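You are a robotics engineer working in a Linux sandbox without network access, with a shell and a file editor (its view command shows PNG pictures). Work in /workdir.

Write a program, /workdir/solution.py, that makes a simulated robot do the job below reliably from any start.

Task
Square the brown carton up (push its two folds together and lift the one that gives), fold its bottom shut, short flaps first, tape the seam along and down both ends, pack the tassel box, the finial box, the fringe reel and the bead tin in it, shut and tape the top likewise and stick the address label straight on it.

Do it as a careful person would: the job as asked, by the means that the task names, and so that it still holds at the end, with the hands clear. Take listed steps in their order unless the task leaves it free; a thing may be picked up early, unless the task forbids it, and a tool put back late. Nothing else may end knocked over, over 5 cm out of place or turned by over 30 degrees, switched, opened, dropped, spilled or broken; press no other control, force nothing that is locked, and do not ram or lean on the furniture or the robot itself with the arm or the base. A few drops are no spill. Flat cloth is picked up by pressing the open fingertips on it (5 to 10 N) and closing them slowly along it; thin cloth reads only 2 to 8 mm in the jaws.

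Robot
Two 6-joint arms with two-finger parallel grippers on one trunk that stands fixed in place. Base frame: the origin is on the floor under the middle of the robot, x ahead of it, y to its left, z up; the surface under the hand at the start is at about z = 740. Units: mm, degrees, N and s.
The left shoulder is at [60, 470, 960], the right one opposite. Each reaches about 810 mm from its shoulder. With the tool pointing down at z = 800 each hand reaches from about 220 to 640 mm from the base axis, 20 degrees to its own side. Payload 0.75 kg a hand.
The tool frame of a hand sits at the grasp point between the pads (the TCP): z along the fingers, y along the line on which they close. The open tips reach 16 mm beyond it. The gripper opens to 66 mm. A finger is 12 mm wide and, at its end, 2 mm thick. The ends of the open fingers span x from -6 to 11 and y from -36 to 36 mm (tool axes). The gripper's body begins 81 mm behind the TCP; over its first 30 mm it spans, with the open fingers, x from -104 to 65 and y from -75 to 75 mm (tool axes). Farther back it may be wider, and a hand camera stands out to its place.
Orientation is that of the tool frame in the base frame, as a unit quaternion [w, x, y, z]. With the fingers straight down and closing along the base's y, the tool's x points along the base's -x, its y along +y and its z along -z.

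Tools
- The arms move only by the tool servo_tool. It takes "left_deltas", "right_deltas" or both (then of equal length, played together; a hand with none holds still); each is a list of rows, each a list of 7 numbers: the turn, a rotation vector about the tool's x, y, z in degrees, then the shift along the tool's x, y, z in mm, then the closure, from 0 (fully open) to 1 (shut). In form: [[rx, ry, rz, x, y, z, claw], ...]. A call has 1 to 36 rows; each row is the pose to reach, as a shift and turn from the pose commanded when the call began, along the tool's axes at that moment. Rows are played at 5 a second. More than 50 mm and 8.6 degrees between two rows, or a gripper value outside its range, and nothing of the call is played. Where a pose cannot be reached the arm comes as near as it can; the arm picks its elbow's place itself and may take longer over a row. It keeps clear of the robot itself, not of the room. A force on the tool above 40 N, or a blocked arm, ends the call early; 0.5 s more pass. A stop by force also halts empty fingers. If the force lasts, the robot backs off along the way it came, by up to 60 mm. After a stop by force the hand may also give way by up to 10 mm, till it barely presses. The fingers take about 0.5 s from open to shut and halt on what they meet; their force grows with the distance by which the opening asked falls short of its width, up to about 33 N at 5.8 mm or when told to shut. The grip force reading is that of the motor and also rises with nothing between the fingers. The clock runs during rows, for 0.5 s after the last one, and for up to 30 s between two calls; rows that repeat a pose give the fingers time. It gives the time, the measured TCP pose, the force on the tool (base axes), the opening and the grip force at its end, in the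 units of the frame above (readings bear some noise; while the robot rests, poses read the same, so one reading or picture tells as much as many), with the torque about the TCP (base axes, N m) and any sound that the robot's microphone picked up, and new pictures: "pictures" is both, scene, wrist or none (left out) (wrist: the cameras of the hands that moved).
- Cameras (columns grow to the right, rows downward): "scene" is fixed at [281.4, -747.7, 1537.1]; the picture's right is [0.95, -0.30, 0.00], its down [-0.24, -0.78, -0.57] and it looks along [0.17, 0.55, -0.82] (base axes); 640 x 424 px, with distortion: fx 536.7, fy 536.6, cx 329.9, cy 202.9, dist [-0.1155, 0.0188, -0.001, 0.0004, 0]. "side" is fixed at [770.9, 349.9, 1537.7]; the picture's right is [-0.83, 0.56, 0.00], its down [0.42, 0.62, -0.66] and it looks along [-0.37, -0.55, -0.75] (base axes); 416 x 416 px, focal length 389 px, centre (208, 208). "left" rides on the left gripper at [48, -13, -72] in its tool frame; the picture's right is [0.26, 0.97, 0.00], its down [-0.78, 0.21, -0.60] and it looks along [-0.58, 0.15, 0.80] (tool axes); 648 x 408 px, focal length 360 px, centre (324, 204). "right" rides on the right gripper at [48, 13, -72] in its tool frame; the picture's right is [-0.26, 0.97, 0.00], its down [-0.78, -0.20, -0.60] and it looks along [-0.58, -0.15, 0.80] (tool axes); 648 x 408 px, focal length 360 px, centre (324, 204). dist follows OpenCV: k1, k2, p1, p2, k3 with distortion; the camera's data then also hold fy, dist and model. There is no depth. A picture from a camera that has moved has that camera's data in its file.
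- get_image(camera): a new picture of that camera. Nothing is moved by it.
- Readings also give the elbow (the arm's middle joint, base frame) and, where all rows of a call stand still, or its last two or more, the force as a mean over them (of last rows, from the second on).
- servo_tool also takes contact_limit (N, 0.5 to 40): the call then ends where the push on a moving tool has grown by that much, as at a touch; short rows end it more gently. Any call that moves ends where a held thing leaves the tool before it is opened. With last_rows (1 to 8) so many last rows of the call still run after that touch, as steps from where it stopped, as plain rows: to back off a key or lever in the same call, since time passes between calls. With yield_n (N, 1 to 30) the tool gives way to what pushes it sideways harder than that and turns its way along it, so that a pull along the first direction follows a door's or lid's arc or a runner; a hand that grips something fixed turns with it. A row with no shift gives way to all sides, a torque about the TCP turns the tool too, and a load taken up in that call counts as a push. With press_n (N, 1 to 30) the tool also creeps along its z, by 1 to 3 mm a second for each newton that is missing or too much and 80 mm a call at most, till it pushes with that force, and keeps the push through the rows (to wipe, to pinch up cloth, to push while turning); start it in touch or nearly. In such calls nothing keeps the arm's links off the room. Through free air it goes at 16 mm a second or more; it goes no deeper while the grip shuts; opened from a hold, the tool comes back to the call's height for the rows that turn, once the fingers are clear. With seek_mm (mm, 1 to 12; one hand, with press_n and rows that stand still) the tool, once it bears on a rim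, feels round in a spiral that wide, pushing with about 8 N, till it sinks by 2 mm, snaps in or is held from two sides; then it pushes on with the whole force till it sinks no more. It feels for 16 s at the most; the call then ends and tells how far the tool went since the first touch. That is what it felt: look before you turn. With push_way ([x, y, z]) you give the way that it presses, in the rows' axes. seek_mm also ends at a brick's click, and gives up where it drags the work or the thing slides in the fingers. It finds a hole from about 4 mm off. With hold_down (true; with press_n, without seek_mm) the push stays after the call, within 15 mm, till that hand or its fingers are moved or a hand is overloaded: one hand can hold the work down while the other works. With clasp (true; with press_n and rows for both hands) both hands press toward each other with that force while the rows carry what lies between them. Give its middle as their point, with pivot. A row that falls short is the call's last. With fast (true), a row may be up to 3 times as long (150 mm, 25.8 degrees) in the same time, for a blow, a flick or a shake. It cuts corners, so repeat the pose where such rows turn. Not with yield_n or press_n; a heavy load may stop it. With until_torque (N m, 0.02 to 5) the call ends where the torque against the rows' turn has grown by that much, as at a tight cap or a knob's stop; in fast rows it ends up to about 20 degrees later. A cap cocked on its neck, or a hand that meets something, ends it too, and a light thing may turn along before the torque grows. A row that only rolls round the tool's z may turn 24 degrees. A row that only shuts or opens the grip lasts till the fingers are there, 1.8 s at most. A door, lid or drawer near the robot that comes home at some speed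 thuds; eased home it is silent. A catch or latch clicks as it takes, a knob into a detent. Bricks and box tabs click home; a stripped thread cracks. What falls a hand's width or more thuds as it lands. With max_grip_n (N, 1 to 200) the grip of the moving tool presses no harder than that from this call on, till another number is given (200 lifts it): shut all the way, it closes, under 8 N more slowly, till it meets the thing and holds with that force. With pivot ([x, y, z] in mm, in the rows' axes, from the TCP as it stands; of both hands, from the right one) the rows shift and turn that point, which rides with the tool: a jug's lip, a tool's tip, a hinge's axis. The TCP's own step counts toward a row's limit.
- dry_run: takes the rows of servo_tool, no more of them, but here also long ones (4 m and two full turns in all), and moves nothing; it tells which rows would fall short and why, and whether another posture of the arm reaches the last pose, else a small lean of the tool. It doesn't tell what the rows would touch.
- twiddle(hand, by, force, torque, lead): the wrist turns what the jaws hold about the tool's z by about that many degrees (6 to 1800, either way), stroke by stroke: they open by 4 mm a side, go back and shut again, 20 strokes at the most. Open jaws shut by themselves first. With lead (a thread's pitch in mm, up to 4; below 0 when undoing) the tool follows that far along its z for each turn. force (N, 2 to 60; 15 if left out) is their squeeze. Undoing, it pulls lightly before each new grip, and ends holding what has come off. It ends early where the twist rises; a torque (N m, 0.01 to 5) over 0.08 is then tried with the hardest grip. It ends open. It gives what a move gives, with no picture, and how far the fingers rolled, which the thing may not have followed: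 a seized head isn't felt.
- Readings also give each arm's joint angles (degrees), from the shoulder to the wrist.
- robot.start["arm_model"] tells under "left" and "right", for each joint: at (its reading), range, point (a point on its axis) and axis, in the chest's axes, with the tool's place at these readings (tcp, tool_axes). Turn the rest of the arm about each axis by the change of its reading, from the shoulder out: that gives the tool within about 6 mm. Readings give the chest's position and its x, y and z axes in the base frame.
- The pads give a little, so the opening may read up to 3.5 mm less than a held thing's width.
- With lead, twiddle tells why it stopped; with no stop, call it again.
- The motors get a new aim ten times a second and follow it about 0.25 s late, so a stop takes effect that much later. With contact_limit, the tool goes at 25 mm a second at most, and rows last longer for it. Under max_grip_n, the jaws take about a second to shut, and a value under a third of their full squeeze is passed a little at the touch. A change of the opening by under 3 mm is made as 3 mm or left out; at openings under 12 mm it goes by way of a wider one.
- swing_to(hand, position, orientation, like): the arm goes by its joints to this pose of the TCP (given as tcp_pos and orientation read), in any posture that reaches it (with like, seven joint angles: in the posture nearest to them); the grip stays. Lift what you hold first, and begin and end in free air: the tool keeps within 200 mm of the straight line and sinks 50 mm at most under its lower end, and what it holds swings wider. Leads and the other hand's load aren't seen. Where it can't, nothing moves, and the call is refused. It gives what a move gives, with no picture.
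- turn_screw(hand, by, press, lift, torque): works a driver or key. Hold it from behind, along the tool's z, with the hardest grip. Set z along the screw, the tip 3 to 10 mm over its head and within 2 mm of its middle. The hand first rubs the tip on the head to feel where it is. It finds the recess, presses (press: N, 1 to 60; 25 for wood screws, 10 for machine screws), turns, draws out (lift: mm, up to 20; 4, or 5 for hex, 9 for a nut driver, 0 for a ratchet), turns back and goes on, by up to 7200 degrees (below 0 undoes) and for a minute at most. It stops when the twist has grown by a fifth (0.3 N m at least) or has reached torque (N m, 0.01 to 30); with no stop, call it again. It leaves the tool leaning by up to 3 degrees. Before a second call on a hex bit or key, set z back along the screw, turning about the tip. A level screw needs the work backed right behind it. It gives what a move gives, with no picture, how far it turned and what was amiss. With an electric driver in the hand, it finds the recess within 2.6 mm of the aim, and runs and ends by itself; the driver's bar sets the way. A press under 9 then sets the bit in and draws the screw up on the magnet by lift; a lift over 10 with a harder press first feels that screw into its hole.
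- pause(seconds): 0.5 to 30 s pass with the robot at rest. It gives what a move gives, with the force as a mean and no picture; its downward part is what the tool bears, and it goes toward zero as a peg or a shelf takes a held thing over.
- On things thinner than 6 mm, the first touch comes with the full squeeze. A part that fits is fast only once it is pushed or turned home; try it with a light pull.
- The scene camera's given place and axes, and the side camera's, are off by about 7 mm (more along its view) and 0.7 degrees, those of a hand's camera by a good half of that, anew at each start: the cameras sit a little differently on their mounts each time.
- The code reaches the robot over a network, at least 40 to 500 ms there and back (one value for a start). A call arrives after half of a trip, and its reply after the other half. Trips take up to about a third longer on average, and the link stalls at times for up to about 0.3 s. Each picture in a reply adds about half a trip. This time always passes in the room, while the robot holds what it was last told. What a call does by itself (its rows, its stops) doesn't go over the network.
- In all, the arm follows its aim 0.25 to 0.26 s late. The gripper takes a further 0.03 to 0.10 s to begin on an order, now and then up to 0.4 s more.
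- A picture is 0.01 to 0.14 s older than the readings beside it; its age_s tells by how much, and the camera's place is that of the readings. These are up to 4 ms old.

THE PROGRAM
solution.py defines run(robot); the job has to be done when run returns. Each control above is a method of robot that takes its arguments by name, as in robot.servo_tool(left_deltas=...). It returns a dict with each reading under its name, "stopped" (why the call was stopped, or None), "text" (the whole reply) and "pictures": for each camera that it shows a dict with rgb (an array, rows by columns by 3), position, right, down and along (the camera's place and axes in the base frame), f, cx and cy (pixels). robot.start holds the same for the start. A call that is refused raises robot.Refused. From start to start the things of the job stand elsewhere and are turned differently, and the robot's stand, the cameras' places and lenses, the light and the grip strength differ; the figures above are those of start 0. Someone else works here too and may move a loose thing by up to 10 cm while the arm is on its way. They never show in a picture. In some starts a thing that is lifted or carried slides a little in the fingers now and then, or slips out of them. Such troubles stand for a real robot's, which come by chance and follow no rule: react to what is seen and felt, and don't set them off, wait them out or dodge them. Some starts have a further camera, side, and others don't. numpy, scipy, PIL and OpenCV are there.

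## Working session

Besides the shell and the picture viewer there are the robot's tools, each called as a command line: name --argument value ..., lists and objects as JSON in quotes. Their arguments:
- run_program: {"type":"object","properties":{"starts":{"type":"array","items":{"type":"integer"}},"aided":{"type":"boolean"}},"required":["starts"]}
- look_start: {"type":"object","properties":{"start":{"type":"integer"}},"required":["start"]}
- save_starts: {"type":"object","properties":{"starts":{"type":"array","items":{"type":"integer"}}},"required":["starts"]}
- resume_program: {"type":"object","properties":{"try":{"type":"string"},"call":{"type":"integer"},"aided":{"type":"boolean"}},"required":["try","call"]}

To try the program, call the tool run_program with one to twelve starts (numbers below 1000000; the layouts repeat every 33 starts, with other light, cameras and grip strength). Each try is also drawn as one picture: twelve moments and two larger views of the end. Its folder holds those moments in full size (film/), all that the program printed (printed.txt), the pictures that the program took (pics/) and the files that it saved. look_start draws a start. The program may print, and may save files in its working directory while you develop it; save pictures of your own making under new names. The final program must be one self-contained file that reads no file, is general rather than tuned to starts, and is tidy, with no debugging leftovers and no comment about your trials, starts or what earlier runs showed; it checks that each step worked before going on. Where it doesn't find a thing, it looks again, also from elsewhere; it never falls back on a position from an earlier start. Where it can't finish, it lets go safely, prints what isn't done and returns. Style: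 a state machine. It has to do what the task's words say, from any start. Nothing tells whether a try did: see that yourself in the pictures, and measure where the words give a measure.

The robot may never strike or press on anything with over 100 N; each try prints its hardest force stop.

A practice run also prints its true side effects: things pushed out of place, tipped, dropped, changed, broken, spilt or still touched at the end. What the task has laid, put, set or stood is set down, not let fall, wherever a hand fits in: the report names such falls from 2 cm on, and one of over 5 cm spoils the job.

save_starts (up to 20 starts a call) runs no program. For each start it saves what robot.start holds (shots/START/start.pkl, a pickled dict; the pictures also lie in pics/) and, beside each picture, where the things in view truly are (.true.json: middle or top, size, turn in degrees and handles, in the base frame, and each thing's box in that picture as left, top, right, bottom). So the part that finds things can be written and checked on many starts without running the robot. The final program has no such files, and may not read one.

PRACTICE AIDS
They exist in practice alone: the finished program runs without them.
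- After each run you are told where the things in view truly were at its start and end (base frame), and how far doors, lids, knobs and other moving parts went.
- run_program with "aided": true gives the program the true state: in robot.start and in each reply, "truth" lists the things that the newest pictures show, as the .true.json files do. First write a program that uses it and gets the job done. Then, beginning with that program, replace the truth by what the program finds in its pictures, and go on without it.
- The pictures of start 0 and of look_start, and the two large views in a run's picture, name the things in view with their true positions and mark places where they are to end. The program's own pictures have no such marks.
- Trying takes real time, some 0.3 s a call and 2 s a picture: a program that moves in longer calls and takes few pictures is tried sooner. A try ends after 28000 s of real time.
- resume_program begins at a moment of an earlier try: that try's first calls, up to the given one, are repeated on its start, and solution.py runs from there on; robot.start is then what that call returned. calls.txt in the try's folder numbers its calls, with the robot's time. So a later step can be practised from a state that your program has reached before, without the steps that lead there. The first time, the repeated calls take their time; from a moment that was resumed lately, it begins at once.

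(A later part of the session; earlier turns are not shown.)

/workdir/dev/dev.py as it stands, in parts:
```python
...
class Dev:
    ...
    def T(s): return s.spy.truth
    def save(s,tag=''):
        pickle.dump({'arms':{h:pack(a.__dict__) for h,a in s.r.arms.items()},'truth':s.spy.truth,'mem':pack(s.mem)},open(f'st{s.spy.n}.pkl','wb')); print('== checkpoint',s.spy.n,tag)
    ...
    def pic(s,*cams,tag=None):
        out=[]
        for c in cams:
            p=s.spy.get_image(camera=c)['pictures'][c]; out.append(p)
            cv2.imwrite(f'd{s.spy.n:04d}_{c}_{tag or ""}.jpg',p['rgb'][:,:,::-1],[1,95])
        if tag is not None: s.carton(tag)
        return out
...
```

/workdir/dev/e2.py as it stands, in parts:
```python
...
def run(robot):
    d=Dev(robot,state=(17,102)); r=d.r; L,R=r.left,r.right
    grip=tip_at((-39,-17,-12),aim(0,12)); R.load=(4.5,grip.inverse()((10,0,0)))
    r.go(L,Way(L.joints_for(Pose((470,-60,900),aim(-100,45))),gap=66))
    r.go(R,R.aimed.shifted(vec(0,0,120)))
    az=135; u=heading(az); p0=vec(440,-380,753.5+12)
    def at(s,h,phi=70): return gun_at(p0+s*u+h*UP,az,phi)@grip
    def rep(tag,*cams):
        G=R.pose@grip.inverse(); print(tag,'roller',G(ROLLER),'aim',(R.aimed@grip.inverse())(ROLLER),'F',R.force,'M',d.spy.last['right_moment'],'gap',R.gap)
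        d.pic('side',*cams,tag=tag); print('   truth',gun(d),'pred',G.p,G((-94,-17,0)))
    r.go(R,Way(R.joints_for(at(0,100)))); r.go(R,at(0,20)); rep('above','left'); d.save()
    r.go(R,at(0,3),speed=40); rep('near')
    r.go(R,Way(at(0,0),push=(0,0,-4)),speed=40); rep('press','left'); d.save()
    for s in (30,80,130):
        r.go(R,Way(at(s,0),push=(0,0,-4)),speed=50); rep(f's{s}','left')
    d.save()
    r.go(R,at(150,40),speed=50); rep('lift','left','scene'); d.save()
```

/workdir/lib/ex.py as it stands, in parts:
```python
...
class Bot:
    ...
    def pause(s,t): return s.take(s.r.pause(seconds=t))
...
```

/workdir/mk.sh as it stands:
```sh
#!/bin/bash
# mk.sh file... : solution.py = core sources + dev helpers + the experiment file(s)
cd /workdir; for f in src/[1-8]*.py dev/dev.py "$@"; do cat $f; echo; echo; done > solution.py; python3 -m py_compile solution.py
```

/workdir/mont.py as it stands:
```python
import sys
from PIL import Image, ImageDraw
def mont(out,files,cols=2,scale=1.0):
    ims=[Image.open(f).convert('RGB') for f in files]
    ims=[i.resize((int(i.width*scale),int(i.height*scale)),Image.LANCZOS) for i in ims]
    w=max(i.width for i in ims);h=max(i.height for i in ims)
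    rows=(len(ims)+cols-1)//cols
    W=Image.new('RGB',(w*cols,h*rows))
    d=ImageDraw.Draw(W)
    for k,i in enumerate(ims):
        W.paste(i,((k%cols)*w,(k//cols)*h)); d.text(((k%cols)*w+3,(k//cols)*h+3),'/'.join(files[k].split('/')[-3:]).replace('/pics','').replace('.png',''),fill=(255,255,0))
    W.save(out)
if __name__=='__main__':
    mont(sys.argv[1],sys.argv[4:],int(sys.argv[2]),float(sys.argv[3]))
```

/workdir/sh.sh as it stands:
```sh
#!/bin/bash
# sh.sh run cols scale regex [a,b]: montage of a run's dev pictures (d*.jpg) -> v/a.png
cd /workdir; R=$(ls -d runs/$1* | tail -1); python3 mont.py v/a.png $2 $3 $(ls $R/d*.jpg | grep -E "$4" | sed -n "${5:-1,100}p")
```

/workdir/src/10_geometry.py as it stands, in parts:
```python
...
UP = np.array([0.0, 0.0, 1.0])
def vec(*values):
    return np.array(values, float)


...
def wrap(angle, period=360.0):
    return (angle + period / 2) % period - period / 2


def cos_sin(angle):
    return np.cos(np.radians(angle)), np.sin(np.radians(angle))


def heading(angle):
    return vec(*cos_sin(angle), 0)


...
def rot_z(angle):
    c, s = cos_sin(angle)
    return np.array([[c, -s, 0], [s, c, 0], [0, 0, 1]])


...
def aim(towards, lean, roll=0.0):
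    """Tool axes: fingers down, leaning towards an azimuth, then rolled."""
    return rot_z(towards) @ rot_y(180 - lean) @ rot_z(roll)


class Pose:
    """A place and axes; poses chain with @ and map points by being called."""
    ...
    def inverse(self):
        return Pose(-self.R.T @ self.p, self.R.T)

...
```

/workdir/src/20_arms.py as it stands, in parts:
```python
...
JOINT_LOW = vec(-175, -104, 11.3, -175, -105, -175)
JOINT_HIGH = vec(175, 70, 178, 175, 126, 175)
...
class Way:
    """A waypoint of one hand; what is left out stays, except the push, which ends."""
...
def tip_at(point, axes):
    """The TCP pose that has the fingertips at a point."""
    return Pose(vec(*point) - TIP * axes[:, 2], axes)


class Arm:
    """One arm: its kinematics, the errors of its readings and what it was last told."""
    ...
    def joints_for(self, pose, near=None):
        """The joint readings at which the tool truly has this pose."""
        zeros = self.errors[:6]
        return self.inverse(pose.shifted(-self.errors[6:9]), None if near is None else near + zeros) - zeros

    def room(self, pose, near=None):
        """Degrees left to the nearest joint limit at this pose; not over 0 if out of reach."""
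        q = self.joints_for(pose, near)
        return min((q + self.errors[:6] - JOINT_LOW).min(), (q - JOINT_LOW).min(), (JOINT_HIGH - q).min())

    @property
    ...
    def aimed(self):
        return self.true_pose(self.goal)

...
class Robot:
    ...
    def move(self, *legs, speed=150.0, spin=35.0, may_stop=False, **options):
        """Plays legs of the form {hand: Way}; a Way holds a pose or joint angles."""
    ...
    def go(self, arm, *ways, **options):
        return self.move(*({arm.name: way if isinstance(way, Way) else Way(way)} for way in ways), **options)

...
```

resume_program --try "017_start18" --call 102 --aided true

```text
start 18: the program crashed; ended at 266 s after 8 calls; force stops 0; side effects: order gun is still touched; picture: runs/018_start18/film.png
truly, at the start (base frame, mm): brown carton middle [435.0, -115.0, 742.0], turned -90.0 degrees; tassel box middle [305.0, 103.0, 755.0], turned 164.0 degrees; brown carton inside top [390.0, -115.0, 828.0], turned -90.0 degrees; finial box middle [437.0, 223.0, 757.0], turned -154.0 degrees; fringe reel middle [431.0, 52.0, 759.0], turned 13.0 degrees; bead tin middle [343.0, 252.0, 757.0], turned -142.0 degrees; address label middle [540.0, 130.0, 815.0], turned -90.0 degrees; brown carton front bottom flap middle [341.0, -115.0, 742.0], turned to 0.0 degrees (shut 90.0, open 0.0); brown carton left wall middle [435.0, -80.0, 749.0], turned to 2.0 degrees (shut 90.0, open 0.0); brown carton left bottom flap middle [345.0, -80.0, 749.0], turned to 0.0 degrees (shut 90.0, open 0.0); brown carton back wall middle [435.0, -285.0, 752.0], turned to 178.0 degrees (shut 90.0, open 0.0); brown carton back bottom flap middle [341.0, -285.0, 752.0], turned to 0.0 degrees (shut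 90.0, open 0.0); brown carton left top flap middle [525.0, -80.0, 749.0], turned to 0.0 degrees (shut 90.0, open 0.0); brown carton front top flap middle [529.0, -115.0, 742.0], turned to 0.0 degrees (shut 90.0, open 0.0); brown carton back top flap middle [529.0, -285.0, 752.0], turned to 0.0 degrees (shut 90.0, open 0.0); label feeder middle [566.0, 130.0, 777.0], turned -90.0 degrees
truly, at the end (base frame, mm): brown carton middle [362.0, -147.0, 742.0], turned -91.0 degrees; tassel box middle [300.0, 361.0, 755.0], turned -180.0 degrees; brown carton inside top [317.0, -146.0, 828.0], turned -91.0 degrees; finial box middle [437.0, 223.0, 757.0], turned -154.0 degrees; fringe reel middle [416.0, 369.0, 759.0], turned 60.0 degrees; bead tin middle [343.0, 252.0, 757.0], turned -142.0 degrees; address label middle [540.0, 130.0, 815.0], turned -90.0 degrees; red tape gun middle [437.0, -379.0, 926.0], turned -41.0 degrees; brown carton left top flap middle [452.0, -113.0, 750.0], turned to 0.0 degrees (shut 90.0, open 0.0); brown carton front top flap middle [456.0, -148.0, 742.0], turned to 0.3 degrees (shut 90.0, open 0.0); brown carton left wall middle [362.0, -111.0, 750.0], turned to 3.0 degrees (shut 90.0, open 0.0); brown carton back top flap middle [453.0, -318.0, 755.0], turned to 0.0 degrees (shut 90.0, open 0.0); brown carton back wall middle [359.0, -316.0, 755.0], turned to 177.0 degrees (shut 90.0, open 0.0); label feeder middle [566.0, 130.0, 777.0], turned -90.0 degrees; brown carton left bottom flap middle [273.0, -110.0, 750.0], turned to 0.2 degrees (shut 90.0, open 0.0); brown carton back bottom flap middle [265.0, -315.0, 755.0], turned to 0.0 degrees (shut 90.0, open 0.0)
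truly, parts that move: brown carton front bottom flap turns from 90 (shut) to 0 (open) degrees: 0 at the start, 0 to 0.1 on the way, 0.1 at the end; brown carton left wall turns from 90 (shut) to 0 (open) degrees: 2 at the start, 2 to 3 on the way, 3 at the end; brown carton left bottom flap turns from 90 (shut) to 0 (open) degrees: 0 at the start, 0 to 0.2 on the way, 0.2 at the end; brown carton back wall turns from 90 (shut) to 0 (open) degrees: 178 at the start, 177 to 178 on the way, 177 at the end; brown carton back bottom flap turns from 90 (shut) to 0 (open) degrees: 0 at the start, 0 to 0 on the way, 0 at the end; brown carton left top flap turns from 90 (shut) to 0 (open) degrees: 0 at the start, 0 to 0 on the way, 0 at the end; brown carton front top flap turns from 90 (shut) to 0 (open) degrees: 0 at the start, 0 to 0.3 on the way, 0.3 at the end; brown carton back top flap turns from 90 (shut) to 0 (open) degrees: 0 at the start, 0 to 0 on the way, 0 at the end
above roller [ 438.1 -380.2  783.6] aim [ 440.  -380.   785.5] F [ 1.5 -0.7  2. ] M [-0.02, 0.38, -0.03] gap 21.8
[108] above F [362.0, -147.0, 742.0] -91.0 0 in [317.0, -146.0, 828.0] -91.0 bb=0 bt=0 bw=177 ft=0 lb=0 lt=0 lw=3 rt=0
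   truth {'centre': [436.0, -380.0, 931.0], 'yaw': -41.0, 'tilt': 91, 'handles': [[401.0, -348.0, 1013.0]]} pred [ 438.1 -378.8  933.9] [ 404.1 -344.5 1016.4]
== checkpoint 108 
   ! 109 servo_tool ['right hand out of reach, approached as far as the arm can: row 2 (row 2: joint 6 at its end (1 is at the shoulder); short by 6.0 mm and 0.0 degrees)']
near roller [ 437.3 -379.1  778.4] aim [ 440.  -380.   768.5] F [ 1.5 -0.1  3. ] M [-0.07, 0.37, -0.03] gap 21.8
[110] near F [362.0, -147.0, 742.0] -91.0 0 in [317.0, -146.0, 828.0] -91.0 bt=0 bw=177 ft=0 lb=0 lt=0 lw=3 rt=0
   truth {'centre': [437.0, -379.0, 926.0], 'yaw': -41.0, 'tilt': 91, 'handles': [[401.0, -348.0, 1008.0]]} pred [ 438.1 -378.2  928.7] [ 404.5 -344.4 1011.5]
Traceback (most recent call last):
  File "solution.py", line 411, in run
    r.go(R,Way(at(0,0),push=(0,0,-4)),speed=40); rep('press','left'); d.save()
    ~~~~^^^^^^^^^^^^^^^^^^^^^^^^^^^^^^^^^^^^^^^
  File "solution.py", line 325, in go
    return self.move(*({arm.name: way if isinstance(way, Way) else Way(way)} for way in ways), **options)
           ~~~~~~~~~^^^^^^^^^^^^^^^^^^^^^^^^^^^^^^^^^^^^^^^^^^^^^^^^^^^^^^^^^^^^^^^^^^^^^^^^^^^^^^^^^^^^^
  File "solution.py", line 302, in move
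    arms, rows = self.plan(legs, speed, spin)
                 ~~~~~~~~~^^^^^^^^^^^^^^^^^^^
  File "solution.py", line 295, in plan
    raise Trouble(f"the {arm.name} arm cannot reach {np.round(arm.true_pose(q).p)}")
<run_path>.Trouble: the right arm cannot reach [ 415. -360.  950.]
```

```bash
cd /workdir && head -c 1500 runs/018*/printed.txt; ./sh.sh 018 3 1 'left|scene|side_lift|side_s130' 1,9
```

```text
above roller [ 438.1 -380.2  783.6] aim [ 440.  -380.   785.5] F [ 1.5 -0.7  2. ] M [-0.02, 0.38, -0.03] gap 21.8
[108] above F [362.0, -147.0, 742.0] -91.0 0 in [317.0, -146.0, 828.0] -91.0 bb=0 bt=0 bw=177 ft=0 lb=0 lt=0 lw=3 rt=0
   truth {'centre': [436.0, -380.0, 931.0], 'yaw': -41.0, 'tilt': 91, 'handles': [[401.0, -348.0, 1013.0]]} pred [ 438.1 -378.8  933.9] [ 404.1 -344.5 1016.4]
== checkpoint 108 
   ! 109 servo_tool ['right hand out of reach, approached as far as the arm can: row 2 (row 2: joint 6 at its end (1 is at the shoulder); short by 6.0 mm and 0.0 degrees)']
near roller [ 437.3 -379.1  778.4] aim [ 440.  -380.   768.5] F [ 1.5 -0.1  3. ] M [-0.07, 0.37, -0.03] gap 21.8
[110] near F [362.0, -147.0, 742.0] -91.0 0 in [317.0, -146.0, 828.0] -91.0 bt=0 bw=177 ft=0 lb=0 lt=0 lw=3 rt=0
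   truth {'centre': [437.0, -379.0, 926.0], 'yaw': -41.0, 'tilt': 91, 'handles': [[401.0, -348.0, 1008.0]]} pred [ 438.1 -378.2  928.7] [ 404.5 -344.4 1011.5]
Traceback (most recent call last):
  File "solution.py", line 411, in run
    r.go(R,Way(at(0,0),push=(0,0,-4)),speed=40); rep('press','left'); d.save()
    ~~~~^^^^^^^^^^^^^^^^^^^^^^^^^^^^^^^^^^^^^^^
  File "solution.py", line 325, in go
    return self.move(*({arm.name: way if isinstance(way, Way) else Way(way)
```

View /workdir/v/a.png

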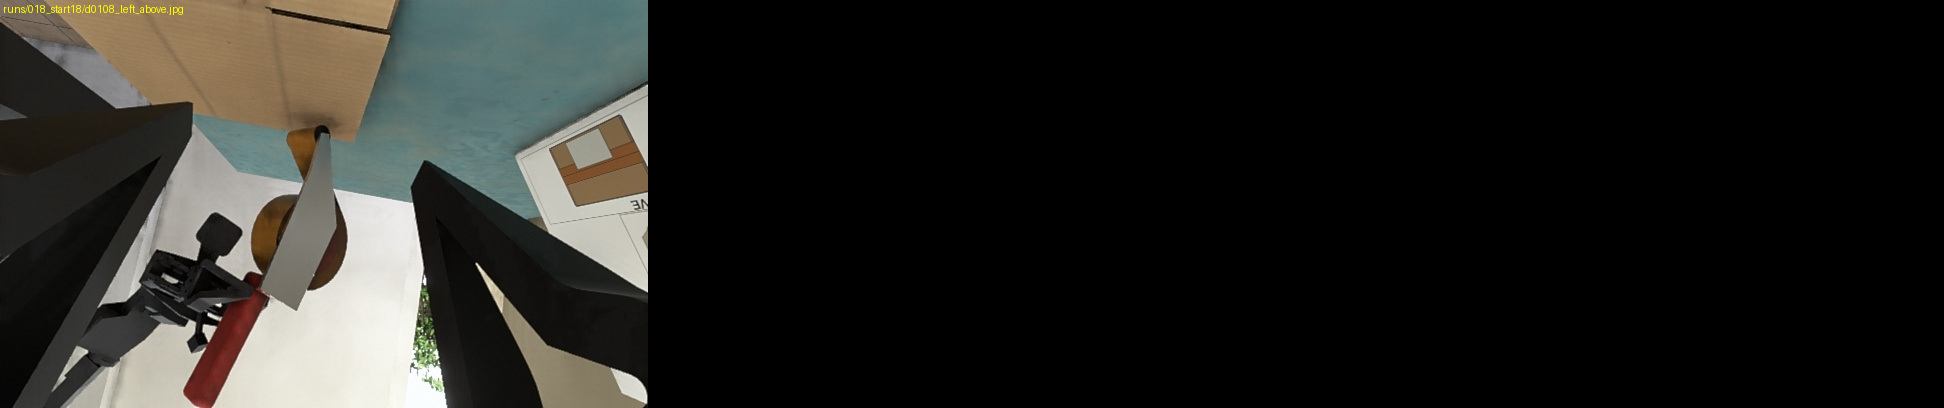

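```bash
cd /workdir && python3 - <<'EOF'
s=open('src/20_arms.py').read()
s=s.replace('''    def room(self, pose, near=None):
        """Degrees left to the nearest joint limit at this pose; not over 0 if out of reach."""
        q = self.joints_for(pose, near)
        return min((q + self.errors[:6] - JOINT_LOW).min(), (q - JOINT_LOW).min(), (JOINT_HIGH - q).min())
''','''    def room(self, q):
        """Degrees left to the nearest joint limit; not over 0 if the arm is stretched out."""
        return min((q + self.errors[:6] - JOINT_LOW).min(), (q - JOINT_LOW).min(), (JOINT_HIGH - q).min())

    def postures(self, poses):
        """For each way of holding the wrist, the joint angles along a path of poses."""
        plain = self.joints_for(poses[0])
        flipped = plain * vec(1, 1, 1, 1, -1, 1) + vec(0, 0, 0, 180, 0, 180)
        flipped[[3, 5]] = wrap(flipped[[3, 5]])
        tracks = []
        for q in (plain, flipped):
            track = []
            for pose in poses:
                q = self.joints_for(pose, q)
                track.append(q)
            tracks.append(np.array(track))
        return tracks
''')
open('src/20_arms.py','w').write(s)
EOF
cat > /tmp/h.py <<'EOF'
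import glob
for f in sorted(glob.glob('/workdir/src/[1-8]*.py')): exec(open(f).read())
np.set_printoptions(precision=0,suppress=True,linewidth=200)
L=Arm('left'); R=Arm('right')
EOF
cat > /tmp/t.py <<'EOF'
exec(open('/tmp/h.py').read())
ROLLER=vec(141.5,-50.5,0)
def gun_at(p,az,phi):
    u=heading(az); c,s=cos_sin(phi); R=np.column_stack([-(c*u+s*UP),-s*u+c*UP,np.cross(UP,u)]); return Pose(vec(*p)-R@ROLLER,R)
grip=tip_at((-39,-17,-12),aim(0,12))
az=135; u=heading(az); p0=vec(440,-380,753.5+12)
for t in R.postures([gun_at(p0+s*u+h*UP,az,phi)@grip for s,h,phi in((0,100,70),(0,0,70),(70,0,70),(130,0,70),(130,0,110),(130,0,150))]): print(t)
EOF
python3 /tmp/t.py
```

```text
[[  -5.  -18.  144.  -71.  -48. -149.]
 [  -5.    3.  151.  -53.  -61. -179.]
 [  11.   -4.  160.  -35.  -59. -187.]
 [  33.   -8.  165.  -10.  -56. -197.]
 [  -9.   11.  147.  -64.  -68. -139.]
 [ -20.   42.  124.  -77.  -81. -106.]]
[[ -5. -18. 144. 109.  48.  31.]
 [ -5.   3. 151. 127.  61.   1.]
 [ 11.  -4. 160. 145.  59.  -7.]
 [ 33.  -8. 165. 170.  56. -17.]
 [ -9.  11. 147. 116.  68.  41.]
 [-20.  42. 124. 103.  81.  74.]]
```

```bash
cd /workdir && python3 - <<'EOF'
s=open('dev/e2.py').read()
s=s.replace("r.go(R,Way(R.joints_for(at(0,100))))","r.go(R,Way(R.postures([at(0,100)])[1][0]))").replace("Pose((470,-60,900),aim(-100,45))","Pose((470,-150,860),aim(-100,25))")
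open('dev/e2.py','w').write(s)
EOF
./mk.sh dev/e2.py
```

```text
(no output)
```

resume_program --try "017_start18" --call 102 --aided true

```text
start 18: the program crashed; ended at 271 s after 20 calls; force stops 0; side effects: order gun is still touched; picture: runs/019_start18/film.png
truly, at the start (base frame, mm): brown carton middle [435.0, -115.0, 742.0], turned -90.0 degrees; tassel box middle [305.0, 103.0, 755.0], turned 164.0 degrees; brown carton inside top [390.0, -115.0, 828.0], turned -90.0 degrees; finial box middle [437.0, 223.0, 757.0], turned -154.0 degrees; fringe reel middle [431.0, 52.0, 759.0], turned 13.0 degrees; bead tin middle [343.0, 252.0, 757.0], turned -142.0 degrees; address label middle [540.0, 130.0, 815.0], turned -90.0 degrees; brown carton front bottom flap middle [341.0, -115.0, 742.0], turned to 0.0 degrees (shut 90.0, open 0.0); brown carton left wall middle [435.0, -80.0, 749.0], turned to 2.0 degrees (shut 90.0, open 0.0); brown carton left bottom flap middle [345.0, -80.0, 749.0], turned to 0.0 degrees (shut 90.0, open 0.0); brown carton back wall middle [435.0, -285.0, 752.0], turned to 178.0 degrees (shut 90.0, open 0.0); brown carton back bottom flap middle [341.0, -285.0, 752.0], turned to 0.0 degrees (shut 90.0, open 0.0); brown carton left top flap middle [525.0, -80.0, 749.0], turned to 0.0 degrees (shut 90.0, open 0.0); brown carton front top flap middle [529.0, -115.0, 742.0], turned to 0.0 degrees (shut 90.0, open 0.0); brown carton back top flap middle [529.0, -285.0, 752.0], turned to 0.0 degrees (shut 90.0, open 0.0); label feeder middle [566.0, 130.0, 777.0], turned -90.0 degrees
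truly, at the end (base frame, mm): brown carton middle [362.0, -147.0, 746.0], turned -91.0 degrees; tassel box middle [300.0, 361.0, 755.0], turned -180.0 degrees; brown carton inside top [317.0, -149.0, 832.0], turned -91.0 degrees; finial box middle [437.0, 223.0, 757.0], turned -154.0 degrees; fringe reel middle [416.0, 369.0, 759.0], turned 60.0 degrees; bead tin middle [343.0, 252.0, 757.0], turned -142.0 degrees; address label middle [540.0, 130.0, 815.0], turned -90.0 degrees; red tape gun middle [346.0, -289.0, 915.0], turned -40.0 degrees; brown carton left top flap middle [452.0, -113.0, 754.0], turned to 0.0 degrees (shut 90.0, open 0.0); brown carton left wall middle [362.0, -112.0, 754.0], turned to 2.0 degrees (shut 90.0, open 0.0); brown carton front top flap middle [456.0, -148.0, 746.0], turned to 0.3 degrees (shut 90.0, open 0.0); brown carton left bottom flap middle [273.0, -110.0, 754.0], turned to 0.2 degrees (shut 90.0, open 0.0); brown carton front bottom flap middle [268.0, -145.0, 746.0], turned to 0.1 degrees (shut 90.0, open 0.0); brown carton back wall middle [359.0, -317.0, 750.0], turned to 178.0 degrees (shut 90.0, open 0.0); brown carton back bottom flap middle [265.0, -315.0, 750.0], turned to 0.0 degrees (shut 90.0, open 0.0); brown carton back top flap middle [453.0, -318.0, 750.0], turned to 0.4 degrees (shut 90.0, open 0.0)
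truly, parts that move: brown carton front bottom flap turns from 90 (shut) to 0 (open) degrees: 0 at the start, 0 to 0.1 on the way, 0.1 at the end; brown carton left wall turns from 90 (shut) to 0 (open) degrees: 2 at the start, 2 to 3 on the way, 2 at the end; brown carton left bottom flap turns from 90 (shut) to 0 (open) degrees: 0 at the start, 0 to 0.2 on the way, 0.2 at the end; brown carton back wall turns from 90 (shut) to 0 (open) degrees: 178 at the start, 177 to 178 on the way, 178 at the end; brown carton back bottom flap turns from 90 (shut) to 0 (open) degrees: 0 at the start, 0 to 0 on the way, 0 at the end; brown carton left top flap turns from 90 (shut) to 0 (open) degrees: 0 at the start, 0 to 0 on the way, 0 at the end; brown carton front top flap turns from 90 (shut) to 0 (open) degrees: 0 at the start, 0 to 0.3 on the way, 0.3 at the end; brown carton back top flap turns from 90 (shut) to 0 (open) degrees: 0 at the start, 0 to 0.4 on the way, 0.4 at the end
765.5] F [ 1.2 -1.4  4.8] M [-0.1, 0.32, -0.05] gap 21.8
[113] press F [362.0, -147.0, 746.0] -91.0 2 in [317.0, -149.0, 833.0] -91.0 bt=0 bw=178 fb=0 ft=0 lb=0 lt=0 lw=2 rt=-0
   truth {'centre': [437.0, -379.0, 912.0], 'yaw': -41.0, 'tilt': 91, 'handles': [[401.0, -347.0, 994.0]]} pred [ 439.2 -378.4  915. ] [ 404.9 -344.1  997.2]
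== checkpoint 113 
s30 roller [ 418.5 -360.   765. ] aim [ 418.8 -358.8  765.5] F [ 8.  -2.  -7.5] M [0.28, -0.08, 0.12] gap 21.8
[116] s30 F [362.0, -147.0, 746.0] -91.0 2 in [317.0, -149.0, 833.0] -91.0 bt=0 bw=178 fb=0 ft=0 lb=0 lt=0 lw=2 rt=-0
   truth {'centre': [416.0, -360.0, 912.0], 'yaw': -42.0, 'tilt': 91, 'handles': [[380.0, -327.0, 994.0]]} pred [ 417.7 -358.4  915.2] [ 383.7 -323.9  997.5]
s80 roller [ 385.5 -324.6  766.2] aim [ 383.4 -323.4  765.5] F [ 8.   0.1 -9.2] M [0.23, -0.08, 0.1] gap 21.8
[119] s80 F [362.0, -147.0, 746.0] -91.0 2 in [317.0, -149.0, 833.0] -91.0 bb=0 bt=0 bw=178 fb=0 ft=0 lb=0 lt=0 lw=2
   truth {'centre': [382.0, -324.0, 914.0], 'yaw': -41.0, 'tilt': 91, 'handles': [[347.0, -292.0, 996.0]]} pred [ 384.3 -323.1  916.4] [ 350.  -288.5  998.6]
s130 roller [ 350.5 -288.5  767.8] aim [ 348.1 -288.1  765.5] F [ 7.1  2.6 -7.6] M [0.27, -0.14, 0.08] gap 21.8
[122] s130 F [362.0, -147.0, 746.0] -91.0 2 in [317.0, -149.0, 832.0] -91.0 bb=0 bt=0 bw=178 fb=0 ft=0 lb=0 lt=0 lw=2
   truth {'centre': [346.0, -289.0, 915.0], 'yaw': -40.0, 'tilt': 91, 'handles': [[310.0, -256.0, 997.0]]} pred [ 348.3 -287.1  918. ] [ 313.5 -252.6 1000. ]
== checkpoint 122 
Traceback (most recent call last):
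  File "solution.py", line 428, in run
    r.go(R,at(150,40),speed=50); rep('lift','left','scene'); d.save()
    ~~~~^^^^^^^^^^^^^^^^^^^^^^^
  File "solution.py", line 338, in go
    return self.move(*({arm.name: way if isinstance(way, Way) else Way(way)} for way in ways), **options)
           ~~~~~~~~~^^^^^^^^^^^^^^^^^^^^^^^^^^^^^^^^^^^^^^^^^^^^^^^^^^^^^^^^^^^^^^^^^^^^^^^^^^^^^^^^^^^^^
  File "solution.py", line 315, in move
    arms, rows = self.plan(legs, speed, spin)
                 ~~~~~~~~~^^^^^^^^^^^^^^^^^^^
  File "solution.py", line 308, in plan
    raise Trouble(f"the {arm.name} arm cannot reach {np.round(arm.true_pose(q).p)}")
<run_path>.Trouble: the right arm cannot reach [ 315. -260.  974.]
```

```bash
cd /workdir && head -c 900 runs/019*/printed.txt; ./sh.sh 019 3 1 'left|side_s130' 1,9
```

```text
above roller [ 438.8 -381.1  785.7] aim [ 440.  -380.   785.5] F [ 2.5 -1.9  1.2] M [-0.06, 0.35, -0.06] gap 21.8
[108] above F [362.0, -147.0, 742.0] -91.0 0 in [317.0, -146.0, 828.0] -91.0 bb=0 bt=0 bw=177 fb=0 ft=0 lb=0 lt=0 lw=3 rt=0
   truth {'centre': [437.0, -381.0, 932.0], 'yaw': -41.0, 'tilt': 91, 'handles': [[401.0, -348.0, 1015.0]]} pred [ 438.4 -379.8  935.9] [ 404.6 -345.3 1018.3]
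== checkpoint 108 
near roller [ 440.1 -380.1  768.1] aim [ 440.  -380.   768.5] F [ 1.  -2.1  3.7] M [-0.07, 0.38, 0.0] gap 21.8
[110] near F [362.0, -147.0, 743.0] -91.0 0 in [317.0, -146.0, 829.0] -91.0 bt=0 bw=178 fb=0 ft=0 lb=0 lt=0 lw=2 rt=0
   truth {'centre': [438.0, -380.0, 915.0], 'yaw': -41.0, 'tilt': 91, 'handles': [[403.0, -348.0, 997.0]]} pred [ 439.8 -378.9  918.3] [ 405.9 -344.7 1000.8]
press roller [ 440.2 -379.8  764.7] aim [ 440.  -380.   765.5] F [ 1.2 -1.4  4.8] M [-0.1, 0.32, 
```

View /workdir/v/a.png

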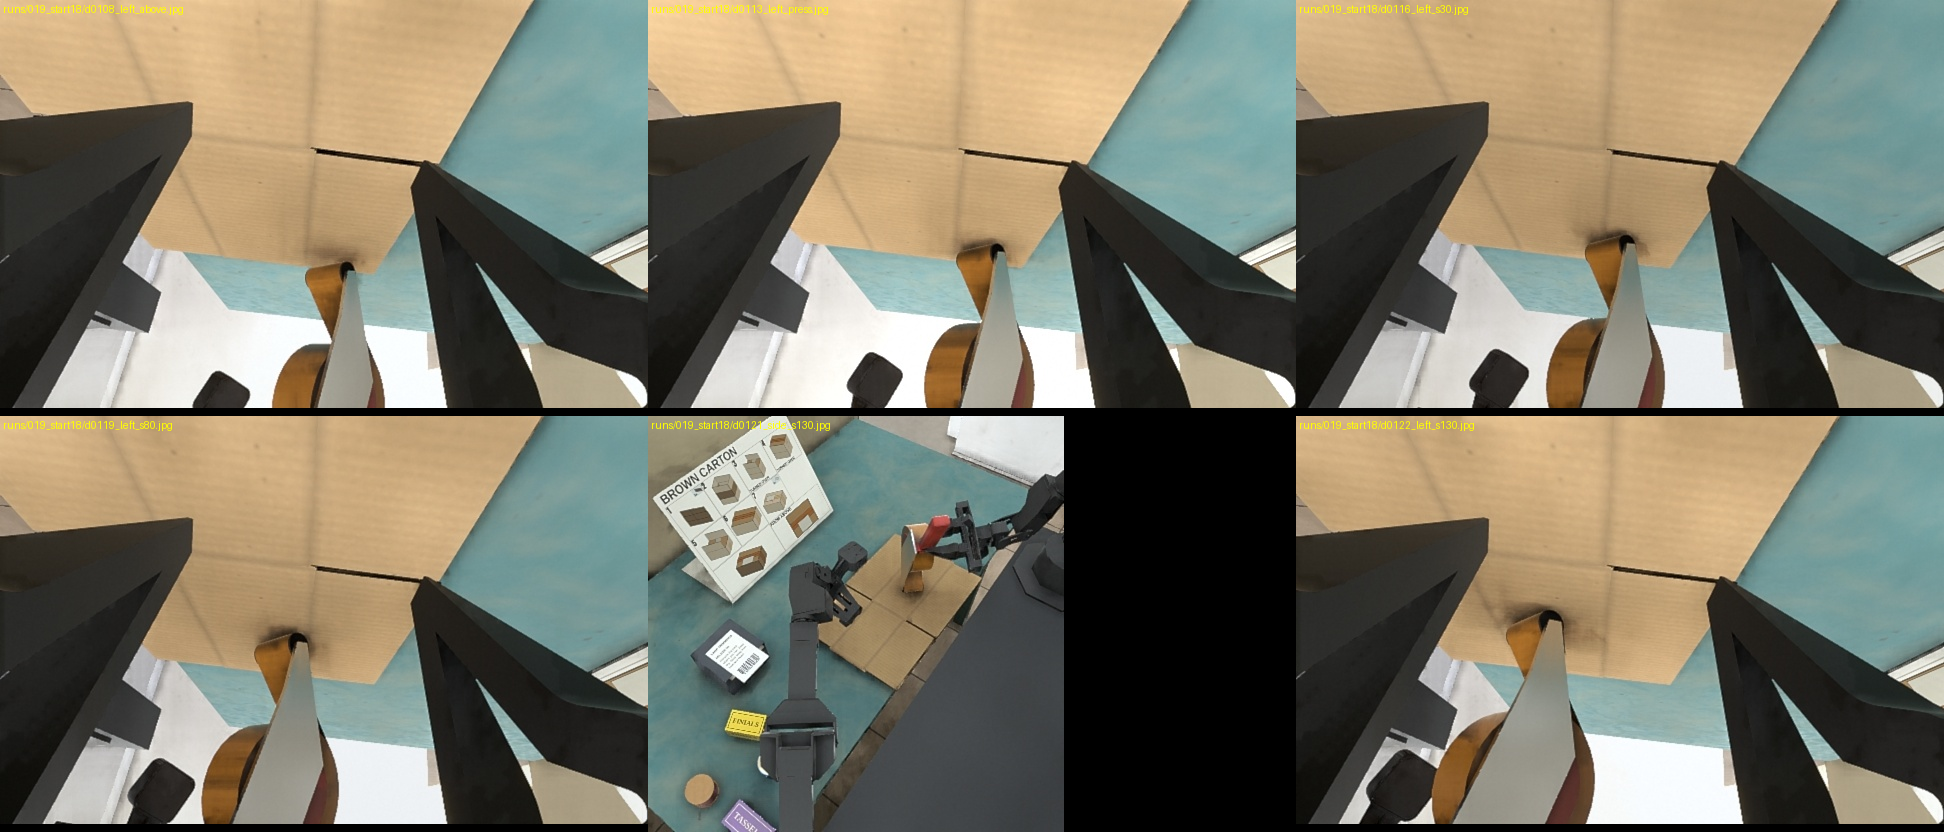

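```bash
cd /workdir
cat > dev/g.py <<'EOF'
def gun(d):
    g=d.T['red tape gun']; return {k:g[k] for k in ('centre','yaw','tilt','handles')}
ROLLER=vec(141.5,-50.5,0)
def gun_at(p,az,phi):
    u=heading(az); c,s=cos_sin(phi); R=np.column_stack([-(c*u+s*UP),-s*u+c*UP,np.cross(UP,u)]); return Pose(vec(*p)-R@ROLLER,R)
def frame(d):
    i=d.T['brown carton inside']; C=Pose(vec(*i['top'])*vec(1,1,0),rot_z(i['yaw']+90)); return Pose(C((45,0,0)),C.R)
EOF
cat > dev/e2.py <<'EOF'
def run(robot):
    d=Dev(robot,state=(19,108)); r=d.r; L,R=r.left,r.right
    grip=tip_at((-39,-17,-12),aim(0,12))
    az=175; u=heading(az); p0=vec(470,-240,753.5+15)
    def at(s,h,phi=70): return gun_at(p0+s*u+h*UP,az,phi)@grip
    def rep(tag,*cams):
        G=R.pose@grip.inverse(); print(tag,'roller',G(ROLLER),'aim',(R.aimed@grip.inverse())(ROLLER),'F',R.force,'M',d.spy.last['right_moment'],'j',R.read.round())
        d.pic('side',*cams,tag=tag); print('   truth',gun(d),'pred',G.p,G((-94,-17,0)))
    r.move({'left':Way(L.joints_for(Pose((440,-60,850),aim(-90,25))))},{'right':Way(at(0,20))}); rep('above','left'); d.save()
    r.go(R,Way(at(0,0),push=(0,0,-10)),speed=40); rep('press'); d.save()
    r.go(R,Way(at(50,0),push=(0,0,-10)),speed=50); rep(f'70','left')
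    r.go(R,Way(at(50,0,45),push=(0,0,-8)),Way(at(90,0,45),push=(0,0,-8)),speed=50); rep(f'45','left');d.save()
    r.go(R,Way(at(90,0,25),push=(0,0,-8)),Way(at(130,0,25),push=(0,0,-8)),speed=50); rep(f'25','left')
    d.save()
    r.go(R,at(140,40,25),speed=50); rep('lift','left','scene'); d.save()
EOF
./mk.sh dev/g.py dev/e2.py
```

```text
(no output)
```

resume_program --try "019_start18" --call 108 --aided true

```text
start 18: the program ran to its end; ended at 277 s after 18 calls; force stops 0; side effects: order gun is still touched; picture: runs/020_start18/film.png
truly, at the start (base frame, mm): brown carton middle [435.0, -115.0, 742.0], turned -90.0 degrees; tassel box middle [305.0, 103.0, 755.0], turned 164.0 degrees; brown carton inside top [390.0, -115.0, 828.0], turned -90.0 degrees; finial box middle [437.0, 223.0, 757.0], turned -154.0 degrees; fringe reel middle [431.0, 52.0, 759.0], turned 13.0 degrees; bead tin middle [343.0, 252.0, 757.0], turned -142.0 degrees; address label middle [540.0, 130.0, 815.0], turned -90.0 degrees; brown carton front bottom flap middle [341.0, -115.0, 742.0], turned to 0.0 degrees (shut 90.0, open 0.0); brown carton left wall middle [435.0, -80.0, 749.0], turned to 2.0 degrees (shut 90.0, open 0.0); brown carton left bottom flap middle [345.0, -80.0, 749.0], turned to 0.0 degrees (shut 90.0, open 0.0); brown carton back wall middle [435.0, -285.0, 752.0], turned to 178.0 degrees (shut 90.0, open 0.0); brown carton back bottom flap middle [341.0, -285.0, 752.0], turned to 0.0 degrees (shut 90.0, open 0.0); brown carton left top flap middle [525.0, -80.0, 749.0], turned to 0.0 degrees (shut 90.0, open 0.0); brown carton front top flap middle [529.0, -115.0, 742.0], turned to 0.0 degrees (shut 90.0, open 0.0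); brown carton back top flap middle [529.0, -285.0, 752.0], turned to 0.0 degrees (shut 90.0, open 0.0); label feeder middle [566.0, 130.0, 777.0], turned -90.0 degrees
truly, at the end (base frame, mm): brown carton middle [362.0, -147.0, 742.0], turned -91.0 degrees; tassel box middle [300.0, 361.0, 755.0], turned -180.0 degrees; brown carton inside top [317.0, -146.0, 828.0], turned -91.0 degrees; finial box middle [437.0, 223.0, 757.0], turned -154.0 degrees; fringe reel middle [416.0, 369.0, 759.0], turned 60.0 degrees; bead tin middle [343.0, 252.0, 757.0], turned -142.0 degrees; address label middle [540.0, 130.0, 815.0], turned -90.0 degrees; red tape gun middle [290.0, -226.0, 925.0], turned -4.0 degrees; brown carton left top flap middle [452.0, -113.0, 749.0], turned to 0.0 degrees (shut 90.0, open 0.0); brown carton left wall middle [362.0, -112.0, 749.0], turned to 2.0 degrees (shut 90.0, open 0.0); brown carton front top flap middle [456.0, -148.0, 742.0], turned to 0.3 degrees (shut 90.0, open 0.0); brown carton left bottom flap middle [273.0, -110.0, 748.0], turned to 0.2 degrees (shut 90.0, open 0.0); brown carton back bottom flap middle [265.0, -315.0, 752.0], turned to 0.0 degrees (shut 90.0, open 0.0); brown carton front bottom flap middle [268.0, -145.0, 742.0], turned to 0.1 degrees (shut 90.0, open 0.0); brown carton back wall middle [359.0, -316.0, 752.0], turned to 178.0 degrees (shut 90.0, open 0.0); label feeder middle [566.0, 130.0, 777.0], turned -90.0 degrees
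truly, parts that move: brown carton front bottom flap turns from 90 (shut) to 0 (open) degrees: 0 at the start, 0 to 0.1 on the way, 0.1 at the end; brown carton left wall turns from 90 (shut) to 0 (open) degrees: 2 at the start, 2 to 3 on the way, 2 at the end; brown carton left bottom flap turns from 90 (shut) to 0 (open) degrees: 0 at the start, 0 to 0.2 on the way, 0.2 at the end; brown carton back wall turns from 90 (shut) to 0 (open) degrees: 178 at the start, 177 to 178 on the way, 178 at the end; brown carton back bottom flap turns from 90 (shut) to 0 (open) degrees: 0 at the start, 0 to 0 on the way, 0 at the end; brown carton left top flap turns from 90 (shut) to 0 (open) degrees: 0 at the start, 0 to 0 on the way, 0 at the end; brown carton front top flap turns from 90 (shut) to 0 (open) degrees: 0 at the start, 0 to 0.3 on the way, 0.3 at the end; brown carton back top flap turns from 90 (shut) to 0 (open) degrees: 0 at the start, 0 to 0.5 on the way, 0.4 at the end
 -91.0 bt=0 bw=177 fb=0 ft=0 lb=0 lt=0 lw=3 rt=0
   truth {'centre': [467.0, -241.0, 935.0], 'yaw': -1.0, 'tilt': 91, 'handles': [[420.0, -239.0, 1018.0]]} pred [ 467.1 -239.3  938.5] [ 419.9 -235.2 1021.4]
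== checkpoint 111 
press roller [ 470.1 -240.7  766.7] aim [ 470.  -240.   768.5] F [ 0.4 -0.8  8. ] M [-0.38, 0.18, -0.07] j [  7.  19. 122.  94.  70.  19.]
[113] press F [362.0, -147.0, 742.0] -91.0 0 in [317.0, -146.0, 829.0] -91.0 bt=0 bw=178 fb=0 ft=0 lb=0 lt=0 lw=2 rt=-0
   truth {'centre': [468.0, -241.0, 915.0], 'yaw': -2.0, 'tilt': 91, 'handles': [[419.0, -239.0, 997.0]]} pred [ 468.4 -239.8  916.9] [ 420.1 -235.1  999.2]
== checkpoint 113 
70 roller [ 425.6 -238.5  767.8] aim [ 420.2 -235.6  768.5] F [ 8.1 -0.7 -2.1] M [0.01, -0.12, 0.14] j [  8.  13. 133.  97.  69.  14.]
[116] 70 F [362.0, -147.0, 742.0] -91.0 0 in [317.0, -146.0, 829.0] -91.0 bt=0 bw=178 fb=0 ft=0 lb=0 lt=0 lw=2
   truth {'centre': [420.0, -238.0, 916.0], 'yaw': -3.0, 'tilt': 91, 'handles': [[371.0, -235.0, 997.0]]} pred [ 422. -237.  918.] [ 372.6 -232.   999.6]
45 roller [ 382.7 -236.1  767.7] aim [ 380.3 -232.2  768.5] F [ 5.8 -0.2 -7.1] M [-0.16, 0.0, 0.05] j [ 18.  11. 159. 119.  74. -37.]
[119] 45 F [362.0, -147.0, 742.0] -91.0 0 in [317.0, -146.0, 828.0] -91.0 bb=0 bw=178 fb=0 ft=0 lb=0 lt=0 lw=2
   truth {'centre': [316.0, -230.0, 900.0], 'yaw': -4.0, 'tilt': 90, 'handles': [[237.0, -224.0, 953.0]]} pred [ 316.4 -228.2  902.3] [ 237.4 -220.5  955.4]
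== checkpoint 119 
   ! 120 servo_tool ["right hand out of reach, approached as far as the arm can: row 5 (row 5: the arm would meet the robot's body; short by 11.0 mm and 3.0 degrees)"]
25 roller [ 385.2 -233.4  767.5] aim [ 340.5 -228.7  768.5] F [ 4.  -0.5  5.5] M [-0.19, -0.2, 0.06] j [ 24.  22. 163. 128.  85. -61.]
[122] 25 F [362.0, -147.0, 742.0] -91.0 0 in [317.0, -146.0, 828.0] -91.0 bb=0 bw=178 fb=0 ft=0 lb=0 lt=0 lw=2
   truth {'centre': [294.0, -226.0, 885.0], 'yaw': -4.0, 'tilt': 90, 'handles': [[207.0, -220.0, 922.0]]} pred [ 294.4 -224.4  886.9] [ 206.7 -216.4  923.8]
== checkpoint 122 
lift roller [ 378.9 -231.1  806.3] aim [ 330.5 -227.8  808.5] F [  5.8  -0.8 -13.3] M [0.08, 0.24, 0.07] j [ 24.   6. 165. 127.  76. -48.]
[126] lift F [362.0, -147.0, 742.0] -91.0 0 in [317.0, -146.0, 828.0] -91.0 bb=0 bw=178 fb=0 ft=0 lb=0 lt=0 lw=2
   truth {'centre': [290.0, -226.0, 925.0], 'yaw': -4.0, 'tilt': 91, 'handles': [[203.0, -220.0, 963.0]]} pred [ 290.4 -223.8  927.5] [ 203.4 -216.3  966.1]
== checkpoint 126
```

```bash
cd /workdir && head -c 1200 runs/020*/printed.txt; ./sh.sh 020 3 1 'left|side_lift' 1,9
```

```text
above roller [ 466.7 -239.2  788.2] aim [ 470.  -240.   788.5] F [-8.4 -0.4 -1. ] M [-0.09, 0.05, -0.21] j [  7.  16. 122.  93.  70.  24.]
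[111] above F [362.0, -147.0, 742.0] -91.0 0 in [317.0, -146.0, 828.0] -91.0 bt=0 bw=177 fb=0 ft=0 lb=0 lt=0 lw=3 rt=0
   truth {'centre': [467.0, -241.0, 935.0], 'yaw': -1.0, 'tilt': 91, 'handles': [[420.0, -239.0, 1018.0]]} pred [ 467.1 -239.3  938.5] [ 419.9 -235.2 1021.4]
== checkpoint 111 
press roller [ 470.1 -240.7  766.7] aim [ 470.  -240.   768.5] F [ 0.4 -0.8  8. ] M [-0.38, 0.18, -0.07] j [  7.  19. 122.  94.  70.  19.]
[113] press F [362.0, -147.0, 742.0] -91.0 0 in [317.0, -146.0, 829.0] -91.0 bt=0 bw=178 fb=0 ft=0 lb=0 lt=0 lw=2 rt=-0
   truth {'centre': [468.0, -241.0, 915.0], 'yaw': -2.0, 'tilt': 91, 'handles': [[419.0, -239.0, 997.0]]} pred [ 468.4 -239.8  916.9] [ 420.1 -235.1  999.2]
== checkpoint 113 
70 roller [ 425.6 -238.5  767.8] aim [ 420.2 -235.6  768.5] F [ 8.1 -0.7 -2.1] M [0.01, -0.12, 0.14] j [  8.  13. 133.  97.  69.  14.]
[116] 70 F [362.0, -147.0, 742.0] -91.0 0 in [317.0, -146.0, 829.0] -91.0 bt=0 bw=178 fb=0 ft=0 lb=0 lt=0 lw=2
   truth {'centre': [420.0, -238.0, 916.0], 'yaw': -3.0, 'tilt': 91, 'handles': [[37
```

View /workdir/v/a.png

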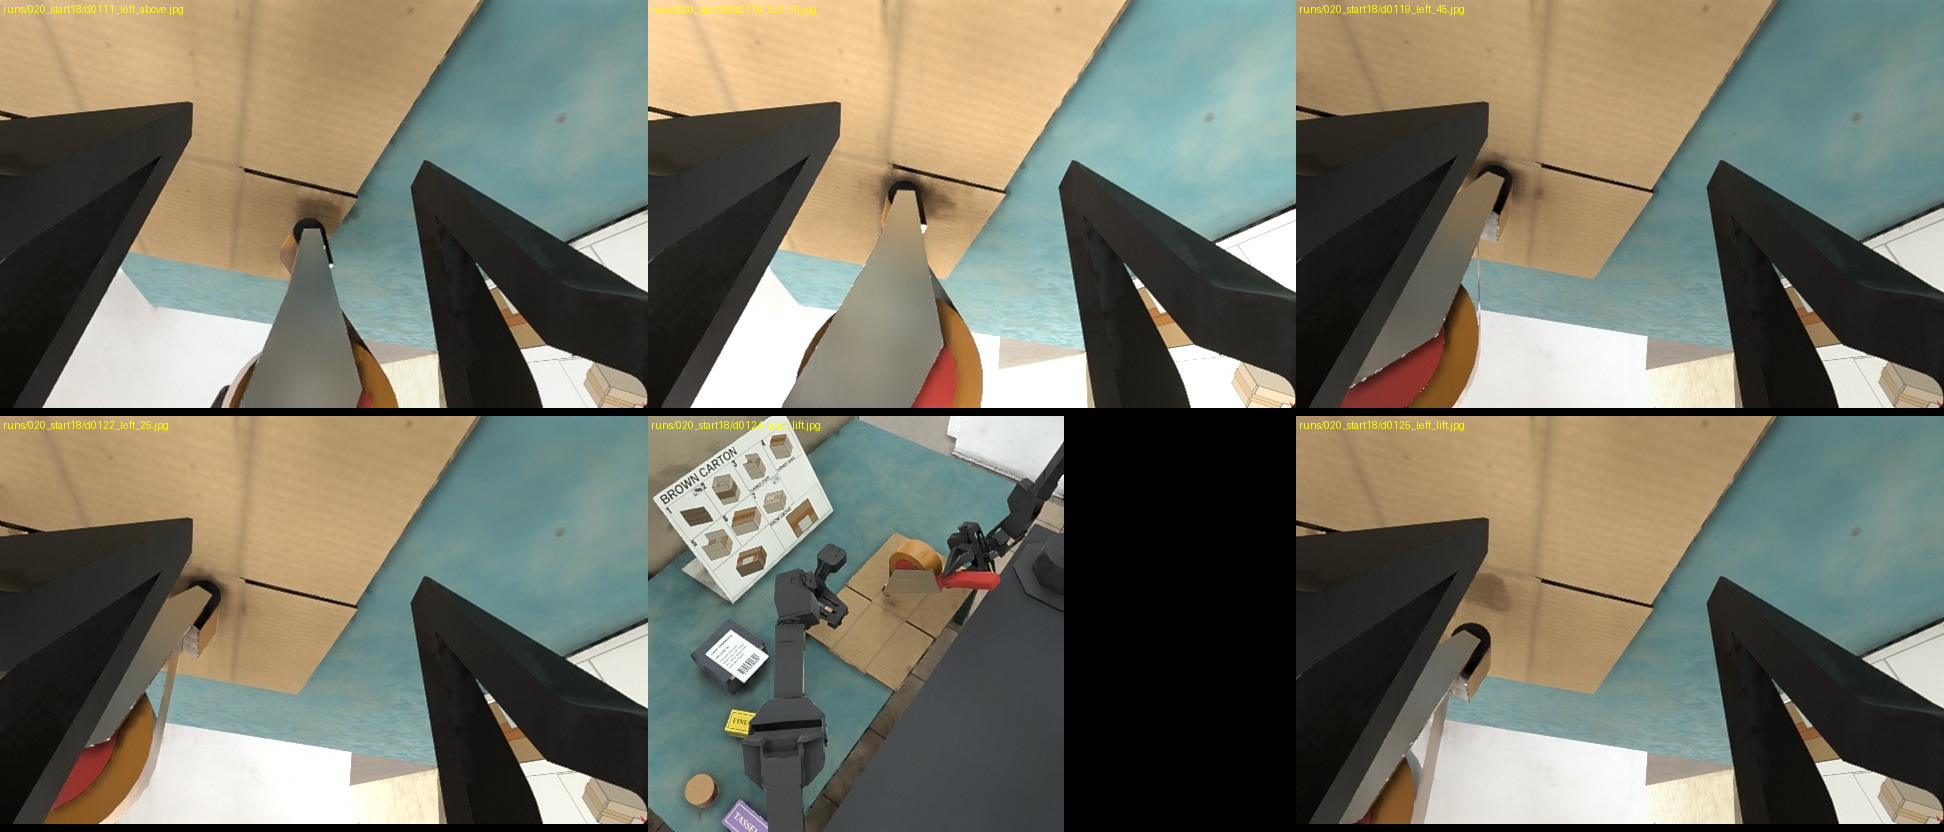

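```bash
cd /workdir
cat > dev/e2.py <<'EOF'
def run(robot):
    d=Dev(robot,state=(20,111)); r=d.r; L,R=r.left,r.right
    grip=tip_at((-39,-17,-12),aim(0,12))
    az=179; u=heading(az); p0=vec(385,-112,751+15)
    def at(s,h,phi=70): return gun_at(p0+s*u+h*UP,az,phi)@grip
    def rep(tag,*cams):
        G=R.pose@grip.inverse(); print(tag,'roller',G(ROLLER),'aim',(R.aimed@grip.inverse())(ROLLER),'F',R.force,'M',d.spy.last['right_moment'],'j',R.read.round())
        d.pic('side',*cams,tag=tag)
    r.move({'left':Way(L.joints_for(Pose((420,40,880),aim(-100,20))))},{'right':Way(at(0,20))}); rep('above','left'); d.save()
    r.go(R,Way(at(0,0),push=(0,0,-10)),{'rows':5} and Way(push=(0,0,-10)),speed=40); d.spy.pause(seconds=2); rep('press'); d.save()
    r.go(R,Way(at(40,0),push=(0,0,-10)),speed=30); rep(f'70','left')
    r.go(R,Way(at(90,0,70),push=(0,0,-10)),speed=30); rep(f'45','left');d.save()
    r.go(R,at(100,40,70),speed=50); rep('lift','left','scene'); d.save()
EOF
./mk.sh dev/g.py dev/e2.py
```

```text
(no output)
```

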